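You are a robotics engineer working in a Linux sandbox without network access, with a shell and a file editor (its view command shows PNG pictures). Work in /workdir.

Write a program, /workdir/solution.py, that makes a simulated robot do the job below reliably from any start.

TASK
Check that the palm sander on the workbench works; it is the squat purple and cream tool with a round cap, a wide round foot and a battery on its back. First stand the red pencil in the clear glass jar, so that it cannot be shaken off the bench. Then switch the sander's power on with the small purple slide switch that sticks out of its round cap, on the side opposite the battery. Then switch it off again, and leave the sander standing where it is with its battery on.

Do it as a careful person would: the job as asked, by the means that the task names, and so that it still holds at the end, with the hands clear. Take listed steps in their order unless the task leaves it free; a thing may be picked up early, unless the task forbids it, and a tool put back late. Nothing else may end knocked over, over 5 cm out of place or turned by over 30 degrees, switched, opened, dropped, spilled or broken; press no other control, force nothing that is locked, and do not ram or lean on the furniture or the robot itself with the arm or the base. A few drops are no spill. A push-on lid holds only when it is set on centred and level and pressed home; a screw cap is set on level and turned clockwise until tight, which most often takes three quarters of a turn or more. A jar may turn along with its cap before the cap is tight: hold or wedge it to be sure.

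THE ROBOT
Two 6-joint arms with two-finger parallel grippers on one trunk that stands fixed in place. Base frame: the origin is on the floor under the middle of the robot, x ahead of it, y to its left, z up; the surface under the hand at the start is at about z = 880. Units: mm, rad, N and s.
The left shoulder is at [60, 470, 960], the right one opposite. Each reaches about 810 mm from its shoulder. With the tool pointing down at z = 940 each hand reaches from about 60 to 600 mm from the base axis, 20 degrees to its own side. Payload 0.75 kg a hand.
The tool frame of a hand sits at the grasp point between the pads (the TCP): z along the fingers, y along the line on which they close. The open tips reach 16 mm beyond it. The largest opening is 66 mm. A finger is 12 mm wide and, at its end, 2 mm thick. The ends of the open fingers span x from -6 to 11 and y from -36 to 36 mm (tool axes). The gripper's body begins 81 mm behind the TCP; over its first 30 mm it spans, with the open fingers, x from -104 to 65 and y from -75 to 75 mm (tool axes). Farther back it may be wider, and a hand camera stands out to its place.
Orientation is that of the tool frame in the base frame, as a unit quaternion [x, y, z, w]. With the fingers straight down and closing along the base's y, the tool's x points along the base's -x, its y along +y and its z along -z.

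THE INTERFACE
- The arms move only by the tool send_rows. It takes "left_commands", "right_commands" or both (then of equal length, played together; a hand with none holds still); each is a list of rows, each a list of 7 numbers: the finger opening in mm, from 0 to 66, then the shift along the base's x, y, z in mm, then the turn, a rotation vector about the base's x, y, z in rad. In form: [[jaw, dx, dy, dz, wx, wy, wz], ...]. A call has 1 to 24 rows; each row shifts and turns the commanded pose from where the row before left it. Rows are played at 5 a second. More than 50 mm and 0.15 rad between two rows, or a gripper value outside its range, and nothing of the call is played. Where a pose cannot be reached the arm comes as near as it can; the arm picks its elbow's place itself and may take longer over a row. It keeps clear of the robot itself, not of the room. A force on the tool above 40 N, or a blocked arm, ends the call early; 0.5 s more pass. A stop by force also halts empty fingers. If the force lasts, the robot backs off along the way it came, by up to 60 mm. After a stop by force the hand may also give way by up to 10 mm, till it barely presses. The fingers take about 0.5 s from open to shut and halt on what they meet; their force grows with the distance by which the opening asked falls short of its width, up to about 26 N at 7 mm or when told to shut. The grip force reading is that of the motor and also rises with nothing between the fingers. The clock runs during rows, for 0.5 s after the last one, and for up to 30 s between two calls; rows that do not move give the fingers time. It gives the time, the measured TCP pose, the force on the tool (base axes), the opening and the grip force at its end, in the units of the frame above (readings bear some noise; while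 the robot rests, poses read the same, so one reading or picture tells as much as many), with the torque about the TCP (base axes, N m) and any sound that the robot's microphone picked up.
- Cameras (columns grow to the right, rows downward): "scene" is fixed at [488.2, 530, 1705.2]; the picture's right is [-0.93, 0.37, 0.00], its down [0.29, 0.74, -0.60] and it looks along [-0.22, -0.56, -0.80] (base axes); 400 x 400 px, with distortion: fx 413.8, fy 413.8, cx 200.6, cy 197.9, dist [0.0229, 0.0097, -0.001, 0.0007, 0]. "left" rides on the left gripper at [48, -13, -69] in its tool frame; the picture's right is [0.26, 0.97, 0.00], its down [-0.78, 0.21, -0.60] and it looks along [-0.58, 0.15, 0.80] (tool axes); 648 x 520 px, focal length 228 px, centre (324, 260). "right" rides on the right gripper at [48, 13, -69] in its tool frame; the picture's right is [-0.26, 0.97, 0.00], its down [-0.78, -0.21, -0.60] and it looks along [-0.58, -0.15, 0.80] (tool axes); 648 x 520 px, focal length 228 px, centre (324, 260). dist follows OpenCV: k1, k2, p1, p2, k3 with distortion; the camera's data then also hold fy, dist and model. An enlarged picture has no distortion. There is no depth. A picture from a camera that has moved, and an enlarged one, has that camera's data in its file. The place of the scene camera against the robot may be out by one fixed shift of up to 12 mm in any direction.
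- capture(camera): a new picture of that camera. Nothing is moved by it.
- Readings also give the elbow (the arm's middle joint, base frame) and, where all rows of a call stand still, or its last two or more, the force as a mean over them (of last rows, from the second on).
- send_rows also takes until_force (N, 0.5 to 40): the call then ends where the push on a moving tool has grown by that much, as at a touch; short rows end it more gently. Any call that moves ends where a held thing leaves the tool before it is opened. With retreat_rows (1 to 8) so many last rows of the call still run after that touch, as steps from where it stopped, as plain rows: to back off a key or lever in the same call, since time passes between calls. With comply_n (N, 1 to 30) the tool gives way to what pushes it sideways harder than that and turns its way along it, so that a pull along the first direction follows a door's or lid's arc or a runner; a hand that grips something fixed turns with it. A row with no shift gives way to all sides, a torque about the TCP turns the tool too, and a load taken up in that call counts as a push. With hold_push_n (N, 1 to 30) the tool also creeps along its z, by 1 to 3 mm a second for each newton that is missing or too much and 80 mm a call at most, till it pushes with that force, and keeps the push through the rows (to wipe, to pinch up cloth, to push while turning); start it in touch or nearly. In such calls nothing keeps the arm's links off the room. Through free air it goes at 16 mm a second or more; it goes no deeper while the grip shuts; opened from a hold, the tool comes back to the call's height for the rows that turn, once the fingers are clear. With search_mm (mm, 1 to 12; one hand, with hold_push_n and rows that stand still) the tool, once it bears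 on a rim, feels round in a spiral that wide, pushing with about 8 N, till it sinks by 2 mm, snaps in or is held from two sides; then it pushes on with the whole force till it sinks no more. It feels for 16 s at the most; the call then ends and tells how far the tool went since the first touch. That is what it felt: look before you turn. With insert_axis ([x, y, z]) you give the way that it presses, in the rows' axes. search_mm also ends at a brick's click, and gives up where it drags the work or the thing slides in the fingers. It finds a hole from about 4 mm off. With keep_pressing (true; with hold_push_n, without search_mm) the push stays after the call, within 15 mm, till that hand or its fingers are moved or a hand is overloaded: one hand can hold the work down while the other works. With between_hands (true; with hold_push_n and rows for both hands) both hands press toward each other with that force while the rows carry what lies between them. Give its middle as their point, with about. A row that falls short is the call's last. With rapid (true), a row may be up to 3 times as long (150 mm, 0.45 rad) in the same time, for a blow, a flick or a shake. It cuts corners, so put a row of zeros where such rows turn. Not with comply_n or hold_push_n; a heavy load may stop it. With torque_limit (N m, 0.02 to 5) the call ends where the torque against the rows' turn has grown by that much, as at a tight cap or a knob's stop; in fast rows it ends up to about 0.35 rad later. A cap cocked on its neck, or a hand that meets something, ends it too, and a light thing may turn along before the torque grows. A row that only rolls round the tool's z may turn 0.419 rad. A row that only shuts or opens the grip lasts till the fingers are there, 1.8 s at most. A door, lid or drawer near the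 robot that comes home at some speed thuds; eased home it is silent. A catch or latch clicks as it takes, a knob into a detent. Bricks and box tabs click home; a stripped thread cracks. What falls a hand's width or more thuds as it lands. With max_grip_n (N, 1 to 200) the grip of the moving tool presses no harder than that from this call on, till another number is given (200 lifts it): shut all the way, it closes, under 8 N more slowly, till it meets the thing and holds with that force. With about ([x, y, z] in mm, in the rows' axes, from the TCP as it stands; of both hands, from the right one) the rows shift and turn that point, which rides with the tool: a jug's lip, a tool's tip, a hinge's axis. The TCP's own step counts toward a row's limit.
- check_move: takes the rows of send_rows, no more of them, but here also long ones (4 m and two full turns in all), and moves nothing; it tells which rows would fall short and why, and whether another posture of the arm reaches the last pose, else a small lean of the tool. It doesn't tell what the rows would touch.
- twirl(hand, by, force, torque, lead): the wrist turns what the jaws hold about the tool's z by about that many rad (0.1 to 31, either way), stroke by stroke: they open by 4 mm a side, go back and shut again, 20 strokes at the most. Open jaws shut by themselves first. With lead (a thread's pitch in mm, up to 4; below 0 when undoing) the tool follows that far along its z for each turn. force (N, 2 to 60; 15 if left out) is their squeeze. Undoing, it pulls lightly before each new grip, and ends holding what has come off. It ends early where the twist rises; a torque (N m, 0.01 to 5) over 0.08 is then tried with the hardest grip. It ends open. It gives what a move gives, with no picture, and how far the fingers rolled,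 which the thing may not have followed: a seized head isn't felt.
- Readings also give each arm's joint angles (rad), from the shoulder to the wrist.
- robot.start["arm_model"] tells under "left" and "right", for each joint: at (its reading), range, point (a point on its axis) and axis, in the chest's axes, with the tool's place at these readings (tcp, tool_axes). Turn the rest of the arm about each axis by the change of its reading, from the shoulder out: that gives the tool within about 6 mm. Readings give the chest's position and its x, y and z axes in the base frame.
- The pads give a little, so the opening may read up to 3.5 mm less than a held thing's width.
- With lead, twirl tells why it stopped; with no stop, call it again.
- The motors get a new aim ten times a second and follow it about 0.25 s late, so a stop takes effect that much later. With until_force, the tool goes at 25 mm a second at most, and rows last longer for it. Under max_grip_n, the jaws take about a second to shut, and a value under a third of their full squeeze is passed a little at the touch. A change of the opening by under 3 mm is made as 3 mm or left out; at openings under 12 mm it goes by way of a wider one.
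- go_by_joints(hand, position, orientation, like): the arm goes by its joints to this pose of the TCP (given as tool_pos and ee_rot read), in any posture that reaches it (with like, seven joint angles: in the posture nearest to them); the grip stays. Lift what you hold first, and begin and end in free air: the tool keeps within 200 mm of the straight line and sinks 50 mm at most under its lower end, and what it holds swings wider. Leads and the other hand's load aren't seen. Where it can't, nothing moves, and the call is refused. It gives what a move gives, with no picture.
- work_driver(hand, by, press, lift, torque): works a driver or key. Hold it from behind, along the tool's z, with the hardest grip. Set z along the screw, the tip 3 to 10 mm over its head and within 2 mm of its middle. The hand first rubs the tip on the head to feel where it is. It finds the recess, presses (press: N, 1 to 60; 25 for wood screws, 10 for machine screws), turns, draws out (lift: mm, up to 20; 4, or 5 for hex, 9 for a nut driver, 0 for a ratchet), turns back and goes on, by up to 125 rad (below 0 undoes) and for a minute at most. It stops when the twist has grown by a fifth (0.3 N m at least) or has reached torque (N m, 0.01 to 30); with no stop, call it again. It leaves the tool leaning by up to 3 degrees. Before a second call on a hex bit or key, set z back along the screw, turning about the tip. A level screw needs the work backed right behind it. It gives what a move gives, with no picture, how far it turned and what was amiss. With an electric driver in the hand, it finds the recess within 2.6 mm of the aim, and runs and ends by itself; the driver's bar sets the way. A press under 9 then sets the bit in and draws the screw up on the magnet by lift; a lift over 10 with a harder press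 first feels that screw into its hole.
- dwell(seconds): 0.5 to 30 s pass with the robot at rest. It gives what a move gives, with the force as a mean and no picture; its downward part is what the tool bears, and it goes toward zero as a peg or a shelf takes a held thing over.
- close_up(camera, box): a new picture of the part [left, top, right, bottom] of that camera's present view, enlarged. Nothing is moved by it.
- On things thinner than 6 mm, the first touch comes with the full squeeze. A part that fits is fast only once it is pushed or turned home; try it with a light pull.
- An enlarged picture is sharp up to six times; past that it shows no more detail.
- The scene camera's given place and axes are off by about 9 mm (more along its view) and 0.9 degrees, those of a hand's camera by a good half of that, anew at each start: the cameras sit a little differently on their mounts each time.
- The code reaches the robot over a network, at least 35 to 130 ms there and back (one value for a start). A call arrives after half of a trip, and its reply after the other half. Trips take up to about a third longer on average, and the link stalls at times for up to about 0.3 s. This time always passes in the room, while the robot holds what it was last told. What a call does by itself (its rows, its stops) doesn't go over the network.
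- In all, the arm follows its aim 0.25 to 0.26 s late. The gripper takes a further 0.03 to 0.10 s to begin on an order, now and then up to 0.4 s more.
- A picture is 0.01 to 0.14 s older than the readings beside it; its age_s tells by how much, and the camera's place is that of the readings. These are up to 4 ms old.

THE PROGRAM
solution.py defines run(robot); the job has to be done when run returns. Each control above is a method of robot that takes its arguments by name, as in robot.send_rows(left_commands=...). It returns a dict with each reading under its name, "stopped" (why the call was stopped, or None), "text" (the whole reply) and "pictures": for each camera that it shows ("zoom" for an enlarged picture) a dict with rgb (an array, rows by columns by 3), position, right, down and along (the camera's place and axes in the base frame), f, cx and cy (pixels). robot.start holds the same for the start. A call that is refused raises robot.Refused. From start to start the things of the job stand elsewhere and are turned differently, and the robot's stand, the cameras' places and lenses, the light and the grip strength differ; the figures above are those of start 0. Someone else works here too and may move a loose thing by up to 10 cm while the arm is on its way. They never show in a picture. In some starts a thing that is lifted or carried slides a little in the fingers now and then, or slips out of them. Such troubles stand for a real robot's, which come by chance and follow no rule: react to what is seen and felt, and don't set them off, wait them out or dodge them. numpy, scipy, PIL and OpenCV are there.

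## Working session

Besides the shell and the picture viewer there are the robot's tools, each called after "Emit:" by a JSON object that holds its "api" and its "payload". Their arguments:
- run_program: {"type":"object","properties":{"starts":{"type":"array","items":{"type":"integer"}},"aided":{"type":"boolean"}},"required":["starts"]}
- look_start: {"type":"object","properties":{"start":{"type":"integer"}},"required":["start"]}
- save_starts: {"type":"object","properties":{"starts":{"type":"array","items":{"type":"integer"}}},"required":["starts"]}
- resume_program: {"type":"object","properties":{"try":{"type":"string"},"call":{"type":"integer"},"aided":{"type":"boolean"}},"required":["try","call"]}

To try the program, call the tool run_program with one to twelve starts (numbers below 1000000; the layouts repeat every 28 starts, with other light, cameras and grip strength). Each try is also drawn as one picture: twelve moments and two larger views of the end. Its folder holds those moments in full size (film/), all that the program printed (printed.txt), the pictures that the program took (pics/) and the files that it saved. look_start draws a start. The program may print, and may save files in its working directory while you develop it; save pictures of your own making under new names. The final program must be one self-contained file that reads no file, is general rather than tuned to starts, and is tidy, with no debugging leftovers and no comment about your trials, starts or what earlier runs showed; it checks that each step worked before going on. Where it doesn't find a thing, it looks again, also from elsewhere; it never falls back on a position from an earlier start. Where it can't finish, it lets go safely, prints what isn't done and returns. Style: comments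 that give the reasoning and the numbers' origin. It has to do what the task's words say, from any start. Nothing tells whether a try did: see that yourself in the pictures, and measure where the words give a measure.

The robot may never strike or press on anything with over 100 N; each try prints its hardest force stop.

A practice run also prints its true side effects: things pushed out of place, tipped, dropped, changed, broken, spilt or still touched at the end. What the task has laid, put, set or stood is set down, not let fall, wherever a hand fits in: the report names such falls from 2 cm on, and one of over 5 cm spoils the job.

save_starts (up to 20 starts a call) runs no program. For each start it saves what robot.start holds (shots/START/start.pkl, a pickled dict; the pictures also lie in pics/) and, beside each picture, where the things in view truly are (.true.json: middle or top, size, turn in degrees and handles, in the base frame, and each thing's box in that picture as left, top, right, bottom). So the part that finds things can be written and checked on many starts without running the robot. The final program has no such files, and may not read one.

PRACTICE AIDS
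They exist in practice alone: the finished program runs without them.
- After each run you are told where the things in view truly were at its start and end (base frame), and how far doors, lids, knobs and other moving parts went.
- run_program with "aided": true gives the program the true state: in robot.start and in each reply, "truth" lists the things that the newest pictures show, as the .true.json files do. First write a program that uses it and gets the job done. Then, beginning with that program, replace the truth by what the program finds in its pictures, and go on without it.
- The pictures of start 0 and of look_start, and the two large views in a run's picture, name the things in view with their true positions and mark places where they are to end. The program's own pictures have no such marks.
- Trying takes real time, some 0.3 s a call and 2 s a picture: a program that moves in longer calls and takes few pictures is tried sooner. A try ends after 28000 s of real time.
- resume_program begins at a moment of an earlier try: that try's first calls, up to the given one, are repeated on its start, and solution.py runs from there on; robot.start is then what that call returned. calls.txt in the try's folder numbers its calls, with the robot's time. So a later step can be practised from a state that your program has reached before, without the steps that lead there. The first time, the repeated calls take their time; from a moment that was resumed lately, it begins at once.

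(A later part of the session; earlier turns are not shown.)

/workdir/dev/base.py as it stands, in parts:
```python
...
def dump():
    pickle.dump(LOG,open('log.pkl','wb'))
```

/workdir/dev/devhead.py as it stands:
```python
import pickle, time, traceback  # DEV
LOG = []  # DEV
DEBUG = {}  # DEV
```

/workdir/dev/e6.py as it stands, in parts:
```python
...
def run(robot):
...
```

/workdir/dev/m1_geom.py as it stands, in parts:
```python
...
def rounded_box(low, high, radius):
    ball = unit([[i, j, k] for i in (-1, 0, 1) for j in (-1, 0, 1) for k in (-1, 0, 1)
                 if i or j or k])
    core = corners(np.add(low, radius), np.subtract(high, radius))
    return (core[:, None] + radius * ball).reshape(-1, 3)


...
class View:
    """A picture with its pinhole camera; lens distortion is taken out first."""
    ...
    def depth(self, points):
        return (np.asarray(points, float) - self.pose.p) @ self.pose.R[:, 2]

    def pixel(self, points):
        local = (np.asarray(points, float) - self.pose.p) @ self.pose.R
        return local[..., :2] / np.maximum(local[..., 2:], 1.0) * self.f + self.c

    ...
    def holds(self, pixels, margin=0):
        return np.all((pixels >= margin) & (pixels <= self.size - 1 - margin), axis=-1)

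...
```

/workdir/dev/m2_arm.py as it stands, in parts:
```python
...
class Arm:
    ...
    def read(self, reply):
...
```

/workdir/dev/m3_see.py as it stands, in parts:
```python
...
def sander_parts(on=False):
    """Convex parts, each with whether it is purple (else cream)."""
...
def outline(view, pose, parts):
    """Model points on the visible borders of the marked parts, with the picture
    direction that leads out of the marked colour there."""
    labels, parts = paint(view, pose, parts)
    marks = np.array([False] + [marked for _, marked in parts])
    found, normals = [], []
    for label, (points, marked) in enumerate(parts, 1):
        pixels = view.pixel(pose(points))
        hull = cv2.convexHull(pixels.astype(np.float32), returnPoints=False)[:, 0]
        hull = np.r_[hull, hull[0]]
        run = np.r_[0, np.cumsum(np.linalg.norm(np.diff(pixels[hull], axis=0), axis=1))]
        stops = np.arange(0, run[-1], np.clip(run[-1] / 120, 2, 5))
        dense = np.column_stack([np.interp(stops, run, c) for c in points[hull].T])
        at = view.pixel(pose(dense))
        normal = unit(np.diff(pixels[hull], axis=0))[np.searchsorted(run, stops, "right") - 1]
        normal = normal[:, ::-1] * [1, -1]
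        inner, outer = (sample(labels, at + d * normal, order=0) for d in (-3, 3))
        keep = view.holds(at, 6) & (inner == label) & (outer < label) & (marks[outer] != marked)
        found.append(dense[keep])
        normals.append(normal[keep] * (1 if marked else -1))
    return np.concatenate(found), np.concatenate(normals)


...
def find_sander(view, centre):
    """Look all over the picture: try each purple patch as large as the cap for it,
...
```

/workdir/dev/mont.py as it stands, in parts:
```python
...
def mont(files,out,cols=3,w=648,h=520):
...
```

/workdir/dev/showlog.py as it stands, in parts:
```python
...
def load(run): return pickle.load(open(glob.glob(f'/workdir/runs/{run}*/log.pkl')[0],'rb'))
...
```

```bash
cd /workdir/dev; cat e6.py; echo ------; cat e5.py; echo ------; cat e_common.py; echo ------; cat t_see.py; echo -----; cat showlog.py; cat build.py; ls ../runs
```

```text
np.set_printoptions(precision=1, suppress=True, linewidth=200)
T = {}
def truth(r):
    for t in r.get('truth', []):
        if t['name'] == 'four amp hour battery' and t['centre'][2] < 950: continue
        T[t['name']] = t
def tr(tag, A):
    r = A.robot.capture(camera='scene'); truth(r); r = A.reply
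    print(tag, r['time_s'], [(n, T[n]['centre'], T[n].get('yaw'), T[n].get('tilt')) for n in ('pencil', 'glass brush jar', 'palm sander') if n in T], 'tool', A.pose.p, 'open', A.opening, r[A.side + '_ft_force'], r['stopped'], [l for l in r['text'].split('\n') if l.startswith('heard')])
def shot(A, tag, box=None):
    r = A.robot.capture(camera=A.side) if box is None else A.robot.close_up(camera=A.side, box=box)
    truth(r)
    LOG.append((tag, A.side, list(r['pictures'].values())[0], A.reply, dict(T)))
def bench_of(th):
    B = Bench()
    c = np.array(th['palm sander']['centre']) - [2, 0, 0]; c[2] = 880
    B.sander = Pose(c, rot([0, 0, np.radians(th['palm sander']['yaw'])]))
    B.jar = np.r_[th['glass brush jar']['centre'][:2], 880.]
    p = th['pencil']; h = heading(np.radians(p['yaw'])) * 86; B.pencil = np.array([p['centre'] - h, p['centre'] + h])
    return B
def transit(A, B, goal, points, jaw=None):
    for lift in (0, 40, 80, 120):
        a = A.pose.shifted(lift * UP); b = goal.shifted(lift * UP)
        qa, m = A.chain.inverse(a, A.q); qb = A.chain.posture(b)
        if m > 1 or qb is None: continue
        path = A.chain.path(qa, qb)
        if B.room(path, points) > 5 and min(p(points)[:, 2].min() for p in path) > BENCH + 60: break
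    else:
        raise Trouble('no way')
    print('transit lift', lift, len(path))
    if lift: A.go(a)
    A.play(A.swing(qb), jaw)
    A.settle(goal, within=3)
FREE = [124, 0, 524, 320]
def run(robot):
  try:
    truth(robot.start)
    L, R = Arm(robot, 'left'), Arm(robot, 'right')
    if R.pose.p[1] > -300: R.go(Pose([300, -330, 1170], R.pose.R))
    V = [aimed(hand_facing(heading(np.pi), np.radians(-20)), np.array([400, 160, 880.]), 390)]
    transit(L, Bench(), V[0], hand_points(66))
    shot(L, 'survey', [64, 0, 584, 416])
    for j in (50, 25):
        L.grip(j); shot(L, 'calib', [190, 160, 430, 352])
    tr('survey', L)
    for attempt in range(4):
        B = bench_of(T)
        W = plan_pick(L.chain, B, (145, 135, 125), np.radians([25, 15, 5, -5]))
        w, hold, pose, room, ease = W[0]; print('pick', hold.length, np.degrees(hold.slant), pose.p, room)
        transit(L, B, pose.shifted(150 * UP), hand_points(30), 30)
        shot(L, 'hover150', FREE); tr('hover150', L)
        if np.abs(bench_of(T).pencil - B.pencil).max() > 5: continue
        L.settle(pose.shifted(70 * UP), within=2); shot(L, 'hover70', FREE); tr('hover70', L)
        if np.abs(bench_of(T).pencil - B.pencil).max() > 5: L.go(pose.shifted(150 * UP)); continue
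        L.settle(pose.shifted(20 * UP), within=1.2); shot(L, 'hover20', FREE); tr('hover20', L)
        if np.abs(bench_of(T).pencil - B.pencil).max() > 5: L.go(pose.shifted(150 * UP)); continue
        L.go(pose.shifted(7 * UP), stride=8); print('low', L.pose.p - pose.p)
        L.press(2, 5); print('pressed', L.pose.p - pose.p, L.reply['left_ft_force']); shot(L, 'down', FREE)
        L.grip(0, rows=2); tr('shut', L); shot(L, 'shut', FREE)
        L.go(pose.shifted(40 * UP), stride=10); tr('lift', L); shot(L, 'lift', FREE)
        if L.opening < 3:
            L.go(pose.shifted(150 * UP), jaw=30); tr('missed', L); continue
        L.go(pose.shifted(150 * UP)); tr('up', L)
        B = bench_of(T)
        I = plan_insertion(L.chain, B, hold); _, back, above, inside = I[:4]
        print('insert', I[4:8])
        transit(L, B, back, np.concatenate([hand_points(8), hold.points]))
        tr('back', L); shot(L, 'back', FREE)
        if L.opening < 3:
            transit(L, B, V[0], hand_points(66), 66); shot(L, 'survey', FREE); tr('dropped', L); continue
        shift = bench_of(T).jar - B.jar; above = above.shifted(shift); inside = inside.shifted(shift)
        L.settle(above, within=2); tr('above', L); shot(L, 'above', FREE)
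        L.go(above.toward(inside, 0.5), stride=15); tr('half', L); shot(L, 'half', FREE)
        L.go(inside.shifted(10 * UP), stride=15); tr('in', L); shot(L, 'in', FREE)
        L.press(2, 6); tr('floor', L); print(L.pose.p - inside.p)
        L.grip(40); tr('open', L); shot(L, 'open', FREE)
        z = L.pose.R[:, 2].copy(); z[2] = 0
        L.go(L.pose.shifted(-60 * unit(z) + 40 * UP), stride=15); L.go(L.pose.shifted(100 * UP)); tr('away', L); shot(L, 'away', FREE)
        V2 = viewpoints(L.chain, B.jar + 80 * UP, 300, L.q)
        transit(L, B, V2[0], hand_points(66), 66); shot(L, 'check', FREE); tr('end', L)
        break
  finally:
    pickle.dump(LOG, open('log.pkl', 'wb'))
------
np.set_printoptions(precision=2, suppress=True, linewidth=200)
import types
def loadmod(src):
    m=types.ModuleType('m'); exec(src,m.__dict__); return m
FS=loadmod(SRC_FS); FF=loadmod(SRC_FF)
def oldview(M,v):
    return M.View(dict(rgb=v.rgb,f=v.f[0],cx=v.c[0],cy=v.c[1],position=v.pose.p,right=v.pose.R[:,0],down=v.pose.R[:,1],along=v.pose.R[:,2]))
FM={'xa': 7.96, 'xb': -1.96, 'y0': -0.12, 't': 1.64, 'xa2': 15.11, 'xb2': -14.49, 'y1': 3.33, 't2': 17.68, 't3': 13.0, 'zb': 15.9}
SM={'padz': 9.0, 'skr': 59.2, 'skz': 14.1, 'topr': 35.6, 'topz': 45.8, 'cr0': 36.1, 'cz0': 47.3, 'crm': 34.1, 'czm': 63.5, 'cr1': 35.5, 'cz1': 105.9, 'kr0': 35.8, 'kr1': 41.8, 'kr2': 42.3, 'kr3': 40.4, 'kr4': 36.6, 'kz4': 134.6, 'kz5': 139.7, 'sx': 49.1, 'sy0': -12.3, 'sy1': 3.6, 'sz0': 114.3, 'sz1': 127.9}
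def calib(A):
    V=[]
    for j in (50,25):
        A.grip(j); v=A.look([205,160,445,352]); v.pose=A.pose.inverse()@v.pose; V.append((oldview(FF,v),A.opening))
    x=np.zeros(6)
    for rng in (60,40,20,8,4,2):
        Ms=[FF.measure(v,FF.samples(v,x,FM,op),rng) for v,op in V]
        s=least_squares(lambda x:np.concatenate([FF.resid(v,x,FM,op,M) for (v,op),M in zip(V,Ms)]+[x*[.3,.3,.3,300,300,300]]),x,loss='soft_l1',f_scale=max(.5,rng/8),x_scale=[1,1,1,.02,.02,.02]); x=s.x
    print('calib',x[:3],np.degrees(x[3:]),np.median(np.abs(s.fun)))
    R=rot(x[3:]); A.mount=Pose(np.array([0,0,16])-R@[0,0,16]+x[:3],R).inverse()
def fit(A,x0,rngs=(30,20,12,8,5,3)):
    v=oldview(FS,A.look([194,120,494,360])); parts=FS.model(SM); x=x0.copy()
    for rng in rngs:
        M=FS.measure(v,FS.samples(v,x,parts),rng)
        s=least_squares(lambda x:np.r_[FS.resid(v,x,parts,M),(x-x0)*np.array([.1,.1,.1,30,30,100])*(1+rng/4)],x,loss='cauchy',f_scale=rng/4,x_scale=[1,1,1,.01,.01,.01]); x=s.x
    T=Pose(x[:3],rot([0,0,-np.pi/2])@rot(x[3:]))
    print('fit',x[:3],np.degrees(x[3:]),np.median(np.abs(s.fun)),'tip in sander',T.inverse()(A.pose([3,0,16])))
    return x,T
def tr(r,tag=''):
    T={t['name']:t for t in r['truth']}
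    print(tag,r.get('time_s'),[(n,T[n]['centre'],T[n].get('yaw'),T[n].get('now')) for n in('palm sander','sander switch','pencil') if n in T],{k:v for k,v in r.items() if k in('right_opening','right_finger_force','right_ft_force','right_tool_pos','stopped')},[l for l in r['text'].split('\n') if not l.startswith(('left','right','chest','time'))])

def run(robot):
  try:
    R=Arm(robot,'right')
    T={t['name']:t for t in robot.start['truth']}
    c=np.array(T['medium sanding disc']['centre']); c[2]=880
    Rh=hand_facing(np.array([0,1.,0]),np.radians(20))
    R.go(Pose(c+[0,-200,220],Rh)); calib(R); R.grip(30)
    R.settle(Pose(c+[0,-70,190],Rh),within=3)
    x,S=fit(R,np.r_[c,0,0,0])
    for tipS in ([55,-4.4,135],[50,-4.4,120],[48,-4.4,113],[48,-4.4,113]):
        R.settle(Pose(S(tipS)-Rh@[3,0,16],Rh),stride=8,within=1.2)
        x,S=fit(R,x,(8,5,3))
    R.grip(0,rows=2,max_grip_n=20); tr(R.reply,'pinch'); x,S=fit(R,x,(8,5,3))
    R.play([R.command]*4,hold_push_n=6,insert_axis=[0,0,-1],keep_pressing=False); tr(R.reply,'press'); print(R.reply['text']); x,S=fit(R,x,(8,5,3))
    for i in range(6):
        R.play([R.command.shifted([3,0,0])],hold_push_n=6,insert_axis=[0,0,-1]); tr(R.reply,'slide'); x,S=fit(R,x,(8,5,3))
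    print(R.reply['text'])
    R.grip(60)
    for i in range(5):
        tr(robot.dwell(seconds=1)); tr(robot.capture(camera='scene'))
  finally:
    pickle.dump(LOG,open('log.pkl','wb'))
------
np.set_printoptions(precision=2, suppress=True, linewidth=200)
import types
def loadmod(src):
    m=types.ModuleType('m'); exec(src,m.__dict__); return m
FS=loadmod(SRC_FS); FF=loadmod(SRC_FF)
def oldview(M,v):
    return M.View(dict(rgb=v.rgb,f=v.f[0],cx=v.c[0],cy=v.c[1],position=v.pose.p,right=v.pose.R[:,0],down=v.pose.R[:,1],along=v.pose.R[:,2]))
FM={'xa': 7.96, 'xb': -1.96, 'y0': -0.12, 't': 1.64, 'xa2': 15.11, 'xb2': -14.49, 'y1': 3.33, 't2': 17.68, 't3': 13.0, 'zb': 15.9}
SM={'padz': 9.0, 'skr': 59.2, 'skz': 14.1, 'topr': 35.6, 'topz': 45.8, 'cr0': 36.1, 'cz0': 47.3, 'crm': 34.1, 'czm': 63.5, 'cr1': 35.5, 'cz1': 105.9, 'kr0': 35.8, 'kr1': 41.8, 'kr2': 42.3, 'kr3': 40.4, 'kr4': 36.6, 'kz4': 134.6, 'kz5': 139.7, 'sx': 49.1, 'sy0': -12.3, 'sy1': 3.6, 'sz0': 114.3, 'sz1': 127.9}
def calib(A):
    V=[]
    for j in (50,25):
        A.grip(j); v=A.look([205,160,445,352]); v.pose=A.pose.inverse()@v.pose; V.append((oldview(FF,v),A.opening))
    x=np.zeros(6)
    for rng in (60,40,20,8,4,2):
        Ms=[FF.measure(v,FF.samples(v,x,FM,op),rng) for v,op in V]
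        s=least_squares(lambda x:np.concatenate([FF.resid(v,x,FM,op,M) for (v,op),M in zip(V,Ms)]+[x*[.3,.3,.3,300,300,300]]),x,loss='soft_l1',f_scale=max(.5,rng/8),x_scale=[1,1,1,.02,.02,.02]); x=s.x
    print('calib',x[:3],np.degrees(x[3:]),np.median(np.abs(s.fun)))
    R=rot(x[3:]); A.mount=Pose(np.array([0,0,16])-R@[0,0,16]+x[:3],R).inverse()
def fit(A,x0,rngs=(30,20,12,8,5,3)):
    v=oldview(FS,A.look([194,120,494,360])); parts=FS.model(SM); x=x0.copy()
    for rng in rngs:
        M=FS.measure(v,FS.samples(v,x,parts),rng)
        s=least_squares(lambda x:np.r_[FS.resid(v,x,parts,M),(x-x0)*np.array([.1,.1,.1,30,30,100])*(1+rng/4)],x,loss='cauchy',f_scale=rng/4,x_scale=[1,1,1,.01,.01,.01]); x=s.x
    T=Pose(x[:3],rot([0,0,-np.pi/2])@rot(x[3:]))
    print('fit',x[:3],np.degrees(x[3:]),np.median(np.abs(s.fun)),'tip in sander',T.inverse()(A.pose([3,0,16])))
    return x,T
def tr(r,tag=''):
    T={t['name']:t for t in r['truth']}
    print(tag,r.get('time_s'),[(n,T[n]['centre'],T[n].get('yaw'),T[n].get('now')) for n in('palm sander','sander switch','pencil') if n in T],{k:v for k,v in r.items() if k in('right_opening','right_finger_force','right_ft_force','right_tool_pos','stopped')},[l for l in r['text'].split('\n') if not l.startswith(('left','right','chest','time'))])
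------
exec(''.join(open(f).read() for f in('devhead.py','m1_geom.py','m3_see.py')))
import glob,sys
from mont import mont
np.set_printoptions(precision=1,suppress=True,linewidth=200)
ims=[]
def draw(v,pose,parts):
    im=v.rgb[...,::-1].copy()
    for u in v.pixel(pose(outline(v,pose,parts)[0])): cv2.circle(im,tuple(np.round(u).astype(int)),1,(0,255,0),-1)
    return im
for d in sorted(glob.glob('/workdir/runs/'+sys.argv[1])):
    for tag,side,pic,r,T in pickle.load(open(d+'/log.pkl','rb')):
        if tag in sys.argv[2].split(','):
            v=View(pic); t=time.time(); c=np.array([400,160,880.]); DEBUG.clear()
            S=find_sander(v,c); t1=time.time()-t; J=find_jar(v,c,280); t2=time.time()-t-t1
            ts=np.array(T['palm sander']['centre'][:2]+[880])-[2,0,0]; tj=np.array(T['glass brush jar']['centre'][:2]+[880])
            print(d[-8:],tag,'S',S and (S.p-ts,np.degrees(rotvec(S.R@rot([0,0,np.pi/2])))),'J',None if J is None else J-tj,DEBUG,'%.1f %.1f'%(t1,t2))
            im=draw(v,S,sander_parts()) if S else v.rgb[...,::-1].copy()
            if J is not None:
                for u in v.pixel(rings([(RIM_RADIUS,108)],24)+J): cv2.circle(im,tuple(np.round(u).astype(int)),1,(255,0,0),-1)
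            for e,w in red_streaks(v):
                for u in e: cv2.circle(im,tuple(np.round(u).astype(int)),3,(255,255,0),1)
                print('      streak',np.linalg.norm(np.diff(v.at_height(e,884),axis=0)).round(),v.at_height(e,884).mean(0)-T['pencil']['centre'],round(w,1))
            ims.append(im)
mont(ims[:12],'../pics/m.png',3)
-----
import sys,pickle,cv2,numpy as np
from mont import mont
import glob
def load(run): return pickle.load(open(glob.glob(f'/workdir/runs/{run}*/log.pkl')[0],'rb'))
if __name__=='__main__':
    tags=sys.argv[1].split(','); cols=int(sys.argv[2]); w=int(sys.argv[3]); ims=[]
    for run in sys.argv[4:]:
        for d in sorted(glob.glob(f'/workdir/runs/{run}')):
          for e in pickle.load(open(d+'/log.pkl','rb')):
            if e[0] in tags or tags==['all']:
                im=e[2]['rgb'][...,::-1].copy(); cv2.putText(im,d.split('/')[-1]+' '+e[0],(4,20),0,.7,(0,255,255),2); ims.append(im)
    mont(ims,'/workdir/pics/m.png',cols,w,int(w*520/648))
import sys
files=sys.argv[1:]
open('/workdir/solution.py','w').write(''.join(open('/workdir/dev/'+f).read() for f in files))
002_start1
004_start2
005_start2
006_start12
007_start2
008_start2
009_start1
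009_start2
010_start100
010_start101
010_start102
010_start103
010_start104
010_start105
010_start106
010_start107
```

```bash
cd /workdir/dev; cat fit_finger.py; echo -----; cat lay.py; cat t_plan.py; cat inhand.py; cat mont.py; ls ../shots/0 ../shots/0/*; cat ../shots/0/pics/*scene*.true.json 2>/dev/null | head -c 2500
```

```text
exec(open('base.py').read()); exec(open('vis0.py').read())
from mont import mont
m=dict(xa=8.,xb=-2.,y0=0.,t=1.5,xa2=17.,xb2=-12.,y1=2.,t2=13.,t3=13.,zb=16.)
def finger(m,op,sg):
    h=op/2
    P=np.array([[m['xa'],h+m['y0'],16],[m['xb'],h+m['y0'],m['zb']],[m['xa'],h+m['y0']+m['t'],16],[m['xb'],h+m['y0']+m['t'],m['zb']],
      [m['xa2'],h+m['y1'],-20],[m['xb2'],h+m['y1'],-20],[m['xa2'],h+m['t2'],-20],[m['xb2'],h+m['t3'],-20]])
    return P*[1,sg,1]
def nominal(side):
    s=1 if side=='left' else -1
    al=np.array([-48,13*s,69.])/np.linalg.norm([48,13,69]); 
    return s
def intool(p,r,side):
    v=View(p); R=Rot.from_quat(r[side+'_ee_rot']).as_matrix(); v.pos=R.T@(v.pos-r[side+'_tool_pos']); v.R=R.T@v.R; return v
def mv(x,P): return (P-[0,0,16])@rot(x[3:]).T+[0,0,16]+x[:3]
def samples(v,x,m,op):
    out=[]
    for sg in(1,-1):
        P=finger(m,op,sg); uv=v.px(mv(x,P)); idx=cv2.convexHull(uv.astype(np.float32),returnPoints=False)[:,0]
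        for a,b in zip(idx,np.roll(idx,-1)):
            if min(a,b)>=4: continue
            e=uv[b]-uv[a]; l=np.linalg.norm(e); n=np.array([e[1],-e[0]])/l; n*=np.sign(n@(uv[a]-uv.mean(0)))
            t=np.arange(1.5,l-1,2 if max(a,b)<4 else 4)/l
            for tt in t:
                p=uv[a]+e*tt; z=P[a,2]+(P[b,2]-P[a,2])*tt
                if z>-10 and 4<p[0]<v.w-5 and 4<p[1]<v.h-5: out.append((sg,a,b,tt,*p,*n))
    return np.array(out)
def measure(v,S,rng):
    if not hasattr(v,'G'): v.G=cv2.GaussianBlur(v.rgb[...,0].astype(np.float32),(0,0),0.7)
    p=S[:,4:6]; n=S[:,6:8]; s=np.arange(-rng-3,rng+3.01,0.5); q=p[:,None]+s[None,:,None]*n[:,None]
    G=map_coordinates(v.G,[q[...,1],q[...,0]],order=1,mode='nearest'); d=G[:,7:-5]-G[:,5:-7]; c=s[6:-6]
    sc=d*(G[:,:-12]<90)*(G[:,12:]>110)*np.exp(-.5*(c/rng)**2)
    j=np.clip(sc.argmax(1),1,len(c)-2); r=np.arange(len(j)); ok=sc[r,j]>10
    a,b,cc=d[r,j-1],d[r,j],d[r,j+1]; off=c[j]+0.5*np.clip(0.5*(a-cc)/np.minimum(a-2*b+cc,-1e-6),-1,1)
    M=S.copy(); M[:,4:6]+=off[:,None]*n; return M[ok]
def resid(v,x,m,op,M):
    uv={sg:v.px(mv(x,finger(m,op,sg))) for sg in(1,-1)}; U=np.stack([uv[-1],uv[1]]); k=(M[:,0]>0).astype(int)
    a=U[k,M[:,1].astype(int)]; b=U[k,M[:,2].astype(int)]; e=b-a; n=np.c_[e[:,1],-e[:,0]]/np.linalg.norm(e,axis=1)[:,None]
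    return np.sum((a-M[:,4:6])*n,1)
if __name__=='__main__':
    V=[]
    for tag,k,r in pickle.load(open('../runs/006_start12/log.pkl','rb')):
        if k=='move': last=r
        if k in('left','right'): V.append((int(k=='left'),intool(r['pictures']['zoom'],last,k),last[k+'_opening'])); print(k,V[-1][1].pos,np.round(V[-1][1].R.T,3).tolist(),V[-1][2])
    g=2
    for s in range(0,28):
        d=pickle.load(open(f'../shots/{s}/start.pkl','rb'))
        for k in('left','right'):
            v=intool(d['pictures'][k],d,k)
            if s<6: print(s,k,v.pos,v.f,v.R[:,2]*100,[a for a in d['pictures'][k]])
            V.append((g,v,d[k+'_opening'])); g+=1
    X=np.zeros((g,6)); keys=list(m); m0=np.array([m[k] for k in keys]); W=np.array([1/3,1/3,1/3,150,150,150])
    for rng in (20,14,8,5,3,2):
        Ms=[measure(v,samples(v,X[i],m,op),rng*v.f/228 if rng>4 else rng) for i,v,op in V]
        def f(x):
            mm=dict(zip(keys,x[:len(keys)])); XX=x[len(keys):].reshape(-1,6)
            return np.concatenate([resid(v,XX[i],mm,op,M) for (i,v,op),M in zip(V,Ms)]+[(XX*W).ravel(),(x[:len(keys)]-m0)*.2])
        from scipy.sparse import lil_matrix
        x=np.r_[[m[k] for k in keys],X.ravel()]; sp=lil_matrix((len(f(x)),len(x))); o=0
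        for (i,v,op),M in zip(V,Ms):
            sp[o:o+len(M),:len(keys)]=1; sp[o:o+len(M),len(keys)+6*i:len(keys)+6*i+6]=1; o+=len(M)
        for j in range(6*g): sp[o+j,len(keys)+j]=1
        for j in range(len(keys)): sp[o+6*g+j,j]=1
        s=least_squares(f,x,jac_sparsity=sp,loss='soft_l1',f_scale=max(.5,rng/8),x_scale=np.r_[np.ones(len(keys)),np.tile([1,1,1,.02,.02,.02],g)],max_nfev=30)
        m=dict(zip(keys,s.x)); X=s.x[len(keys):].reshape(-1,6); print({k:round(float(a),2) for k,a in m.items()},np.median(np.abs(s.fun)))
    print(X[:,:3].mean(0),X[:,:3].std(0),np.degrees(X[:,3:].mean(0)),np.degrees(X[:,3:].std(0))); print(np.c_[X[:12,:3],np.degrees(X[:12,3:])])
    ims=[]
    for (i,v,op),M in list(zip(V,Ms))[:12]:
        im=v.rgb[...,::-1].copy()
        for u in samples(v,X[i],m,op)[:,4:6]: cv2.circle(im,tuple(np.round(u).astype(int)),1,(0,255,0),-1)
        ims.append(im); print(i,op,len(M),np.sqrt(np.mean(resid(v,X[i],m,op,M)**2)))
    mont([ims[i] for i in (0,3,4,5,8,11)],'../pics/m.png',3)
-----
import json
def layout(s):
    th={}
    for c in ['scene','left','right']:
        for t in json.load(open(f'/workdir/shots/{s}/pics/000_{c}.true.json'))['things']:
            if t['name']=='four amp hour battery' and t['centre'][2]<950: continue
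            th[t['name']]=t
    return th
def bench_of(th):
    B=Bench()
    c=np.array(th['palm sander']['centre'])-[2,0,0]; c[2]=880
    B.sander=Pose(c,rot([0,0,np.radians(th['palm sander']['yaw'])]))
    B.jar=np.r_[th['glass brush jar']['centre'][:2],880.]
    p=th['pencil']; h=heading(np.radians(p['yaw']))*86; B.pencil=np.array([p['centre']-h,p['centre']+h])
    return B
exec(''.join(open(f).read() for f in('devhead.py','m1_geom.py','m2_arm.py','m4_plan.py','lay.py')))
np.set_printoptions(precision=2,suppress=True,linewidth=200)
for s in range(28):
    d=pickle.load(open(f'../shots/{s}/start.pkl','rb')); C=Chain(d,'left'); B=bench_of(layout(s))
    t=time.time(); W=plan_pick(C,B,(145,135,125),np.radians([25,15,5,-5]))
    if not W: print(s,'NONE'); continue
    w,h,p,room,ease=W[0]; t1=time.time()-t
    I=plan_insertion(C,B,h)
    print(s,len(W),'len',h.length,'sl',round(np.degrees(h.slant)),'at',p.p[:2].round(),'room %.0f ease %.2f'%(room,ease),C.posture(p),'|',I and ('room %.0f ease %.2f tilt %.0f az %.0f'%(I[4],I[5],np.degrees(I[6]),np.degrees(I[7])),I[8][0]),'%.1f %.1f'%(t1,time.time()-t))
exec(''.join(open(f).read() for f in('devhead.py','m1_geom.py')))
import glob,sys
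np.set_printoptions(precision=0,suppress=True,linewidth=200)
for d in sorted(glob.glob('/workdir/runs/'+sys.argv[1])):
    print(d[-12:],[l.strip() for l in open(d+'/printed.txt') if l.startswith(('pick','pressed'))])
    for tag,side,pic,r,T in pickle.load(open(d+'/log.pkl','rb')):
        if tag in('survey','hover150','hover70','shut','lift','back','above','half','in'):
            P=Pose(r['left_tool_pos'],Rotation.from_quat(r['left_ee_rot']).as_matrix()); p=T['pencil']
            print('  ',tag,P.inverse()(p['centre']) if tag[:3] not in('sur','hov') else p['centre'][:2],r['left_opening'],end='')
    print()
import sys,cv2,numpy as np
def mont(files,out,cols=3,w=648,h=520):
    ims=[]
    for f in files:
        im=cv2.imread(f) if isinstance(f,str) else f
        s=min(w/im.shape[1],h/im.shape[0]); im=cv2.resize(im,None,fx=s,fy=s,interpolation=cv2.INTER_AREA if s<1 else cv2.INTER_CUBIC)
        c=np.zeros((h,w,3),np.uint8); c[:im.shape[0],:im.shape[1]]=im[:h,:w]
        if isinstance(f,str): cv2.putText(c,f[-32:],(4,14),0,0.5,(0,255,255),1)
        ims.append(c)
    while len(ims)%cols: ims.append(ims[0]*0)
    cv2.imwrite(out,np.vstack([np.hstack(ims[i:i+cols]) for i in range(0,len(ims),cols)]))
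if __name__=='__main__':
    cols=int(sys.argv[1]); w=int(sys.argv[2]); mont(sys.argv[3:],'/workdir/pics/m.png',cols,w,int(w*520/648))
../shots/0/start.pkl

../shots/0:
pics
start.pkl

../shots/0/pics:
000_left.json
000_left.png
000_left.true.json
000_right.json
000_right.png
000_right.true.json
000_scene.json
000_scene.png
000_scene.true.json
{"time_s": 0.0, "things": [{"name": "pencil", "centre": [408.0, 110.0, 884.0], "size": [172.0, 8.0, 8.0], "yaw": -176.0, "tilt": 0, "foot_top_z": [880.0, 888.0], "box": [115, 263, 189, 298]}, {"name": "glass brush jar", "centre": [456.0, 293.0, 934.0], "size": [72.0, 71.0, 108.0], "yaw": 124.0, "tilt": 0, "foot_top_z": [880.0, 988.0], "box": [134, 334, 178, 390]}, {"name": "four amp hour battery", "centre": [450.0, 45.0, 972.0], "size": [52.0, 72.0, 112.0], "yaw": -90.0, "tilt": 0, "foot_top_z": [916.0, 1028.0], "box": [96, 216, 142, 269]}, {"name": "palm sander", "centre": [452.0, -30.0, 951.0], "size": [123.0, 128.0, 140.0], "yaw": -90.0, "tilt": 0, "foot_top_z": [881.0, 1022.0], "box": [85, 189, 143, 258]}, {"name": "medium sanding disc", "centre": [450.0, -30.0, 881.0], "size": [125.0, 125.0, 2.0], "yaw": -90.0, "tilt": 180, "foot_top_z": [880.0, 881.0], "box": [90, 229, 143, 259]}, {"name": "sanding block", "centre": [610.0, -457.0, 895.0], "size": [110.0, 62.0, 30.0], "yaw": -6.0, "tilt": 0, "foot_top_z": [880.0, 910.0], "box": [-2, 120, 42, 149]}, {"name": "steel parts dish", "centre": [625.0, -585.0, 901.0], "size": [144.0, 140.0, 41.0], "yaw": -90.0, "tilt": 0, "foot_top_z": [880.0, 921.0], "box": [-3, 85, 31, 122]}, {"name": "pine cleat", "centre": [592.0, 210.0, 894.0], "size": [220.0, 80.0, 28.0], "yaw": -90.0, "tilt": 0, "foot_top_z": [880.0, 908.0], "box": [44, 295, 112, 402]}]}
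```

```bash
cd /workdir/dev; python3 - <<'E'
s=open('m3_see.py').read()
s=s.replace("stops = np.arange(0, run[-1], np.clip(run[-1] / 120, 2, 5))","stops = np.arange(0, run[-1] - 0.5, np.clip(run[-1] / 120, 2, 5))")
open('m3_see.py','w').write(s)
E
python3 t_see.py '010*' survey
```

```text
start100 survey S (array([ -1.3,  19.9, -17.9]), array([ 3.2,  0.4, -1.6])) J [-1.5 14.5  0. ] {'guess': [(0.8, array([490., -59.])), (0.38, array([472.,  34.]))], 'share': np.float64(0.8214285714285714), 'jar': (0.6, np.float64(31.0), 0.34)} 0.2 0.1
      streak 135.0 [ 2.4 26.3  0. ] 6.7
start101 survey S (array([ 11.1,  37. , -26.6]), array([ 5.3, -1.5, -2.7])) J [11.5 30.5  0. ] {'guess': [(0.61, array([403., -38.])), (0.43, array([403.,  49.]))], 'share': np.float64(0.8666666666666667), 'jar': (0.62, np.float64(31.0), 0.31)} 0.3 0.1
      streak 137.0 [18.7 34.7  0. ] 6.0
start102 survey S (array([ 4.1, -6.1, -9.4]), array([-0.7,  0.2,  1.5])) J [-11.5  -2.5   0. ] {'guess': [(0.57, array([ 445., -122.])), (0.39, array([424., -20.]))], 'share': np.float64(0.832258064516129), 'jar': (0.48, np.float64(31.0), 0.36)} 0.2 0.1
      streak 130.0 [ -9.6 -15.8   0. ] 5.5
start103 survey S (array([-17.3,  -5.4,  -3.4]), array([-1.2,  3.4, -0.1])) J [-14.5 -10.5   0. ] {'guess': [(0.75, array([439.,  64.])), (0.37, array([442., 139.]))], 'share': np.float64(0.8027210884353742), 'jar': (0.46, np.float64(31.0), 0.37)} 0.2 0.1
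      streak 130.0 [-14.8  -2.6   0. ] 6.0
start104 survey S (array([-34.8,  -9.4,   2.3]), array([-1.6,  3.6, -5.5])) J [-5.5 -9.5  0. ] {'guess': [(0.57, array([373., -44.])), (0.39, array([517.,  46.]))], 'share': np.float64(0.6814159292035398), 'jar': (0.74, np.float64(31.0), 0.31)} 0.3 0.1
      streak 122.0 [-17.  -1.   0.] 5.9
start105 survey S (array([ -3.1,  14.7, -12.1]), array([ 3.1, -0.2, -3.1])) J [11.5  8.5  0. ] {'guess': [(0.67, array([442.,  76.])), (0.45, array([454., 151.]))], 'share': np.float64(0.7937062937062938), 'jar': (0.46, np.float64(31.0), 0.35)} 0.2 0.1
      streak 133.0 [ 8.9 25.2  0. ] 6.3
start106 survey S (array([-7.9, -6.6,  2.3]), array([-1.4,  0.8, -0. ])) J [-10.5  -2.5   0. ] {'guess': [(0.67, array([445., -92.])), (0.31, array([424.,  16.]))], 'share': np.float64(0.8934010152284264), 'jar': (0.95, np.float64(31.0), 0.4)} 0.2 0.1
      streak 133.0 [-15.2 -11.6   0. ] 6.5
start107 survey S (array([6.8, 1.8, 3.9]), array([ 0.5, -2.1, -2.1])) J [12.5  3.5  0. ] {'guess': [(0.57, array([403., -89.])), (0.27, array([388.,  16.]))], 'share': np.float64(0.735), 'jar': (0.93, np.float64(31.0), 0.29)} 0.2 0.1
      streak 135.0 [ 8.8 -2.7  0. ] 6.5
```

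View /workdir/pics/m.png

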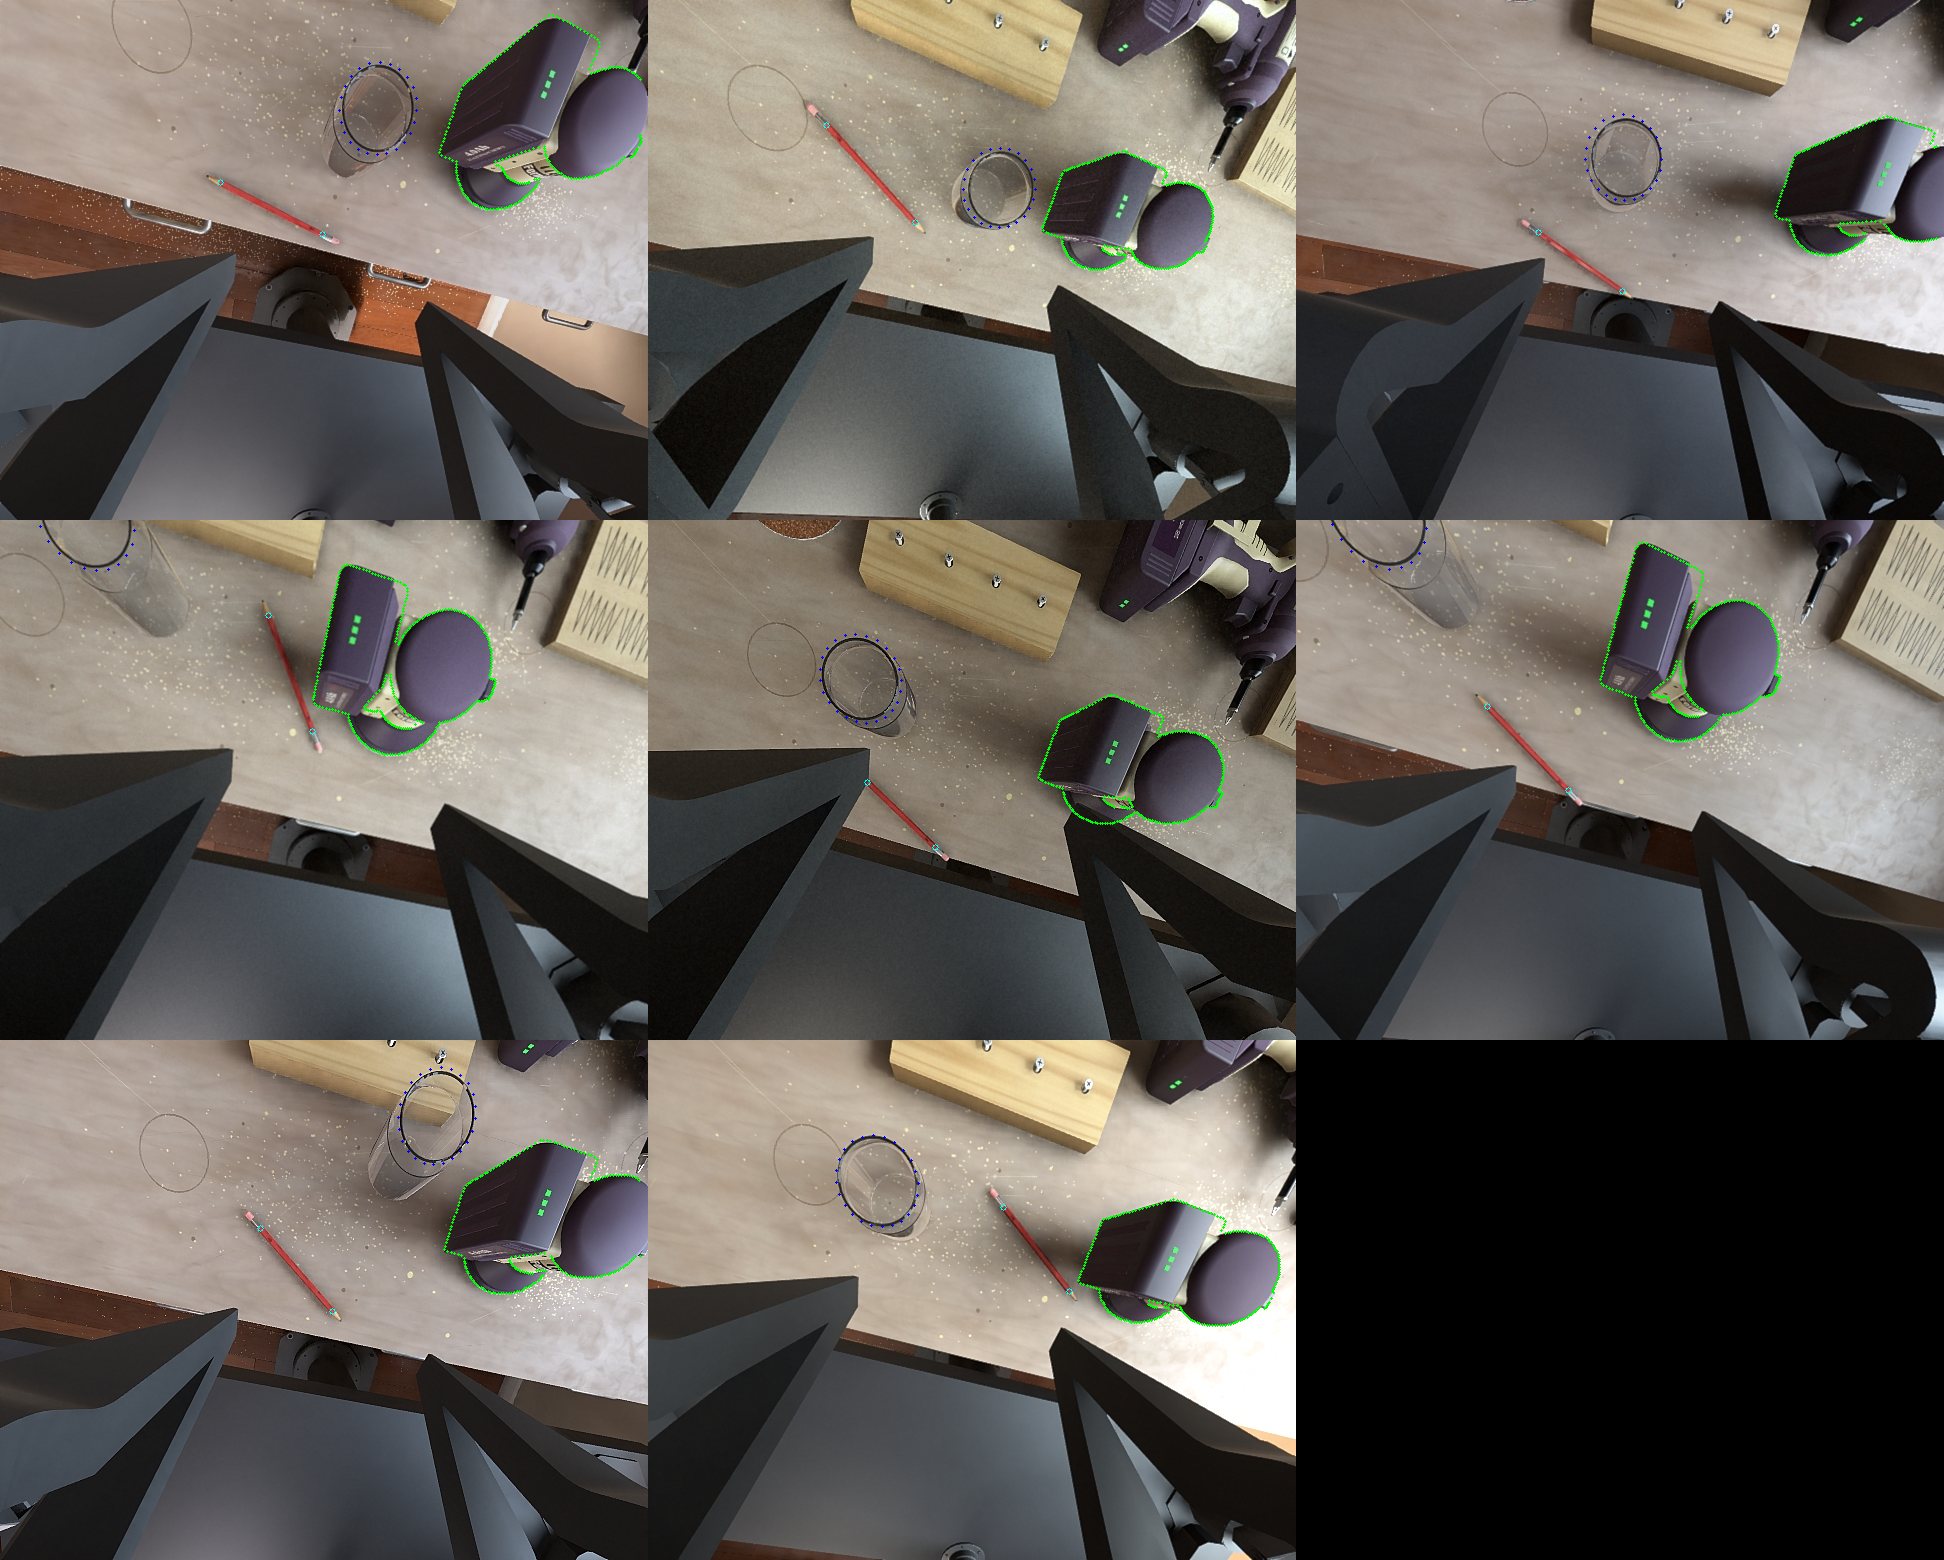

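```bash
cd /workdir/dev; cat > fit_batt.py <<'E'
exec(''.join(open(f).read() for f in('devhead.py','m1_geom.py','m3_see.py')))
import glob,sys
from mont import mont
np.set_printoptions(precision=1,suppress=True,linewidth=200)
m=dict(bx0=-101,bx1=-57,by=36,bz0=36,bz1=148,br=5,ry=25,rx=-50,rz0=45,rz1=135,sx0=-52,sy=28,sz0=44,sz1=124)
def parts_of(m):
    P=sander_parts()
    P[4]=(rounded_box((m['sx0'],-m['sy'],m['sz0']),(-28,m['sy'],m['sz1']),5),False)
    P[6]=(rounded_box((m['bx0'],-m['by'],m['bz0']),(m['bx1'],m['by'],m['bz1']),m['br']),True)
    return P
V=[]
for d in sorted(glob.glob('/workdir/runs/010*')+glob.glob('/workdir/runs/009*')):
    for tag,side,pic,r,T in pickle.load(open(d+'/log.pkl','rb')):
        if tag in ('survey','hover150','back','check','away'):
            v=View(pic); ts=np.array(T['palm sander']['centre'][:2]+[880])-[2,0,0]
            if v.depth(ts+[0,0,120])<60 or not v.holds(v.pixel(ts+[0,30,120]),20): continue
            S=find_sander(v,ts)
            if S: V.append([v,S,tag])
print(len(V))
ims=[]
for v,S,tag in V:
    c=v.pixel(S([-30,0,80])); s=v.f[0]/v.depth(S([-30,0,80]))*130
    M=np.array([[240/s,0,240-c[0]*240/s],[0,240/s,240-c[1]*240/s]])
    ims.append(cv2.warpAffine((255*(v.rgb[...,::-1]/255.)**0.6).astype(np.uint8),M,(480,480),flags=cv2.INTER_CUBIC))
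mont(ims[:20],'../pics/m.png',5,400,400)
pickle.dump([(v.rgb,S.p,S.R) for v,S,t in V],open('/tmp/x.pkl','wb'))
E
python3 fit_batt.py
```

```text
16
```

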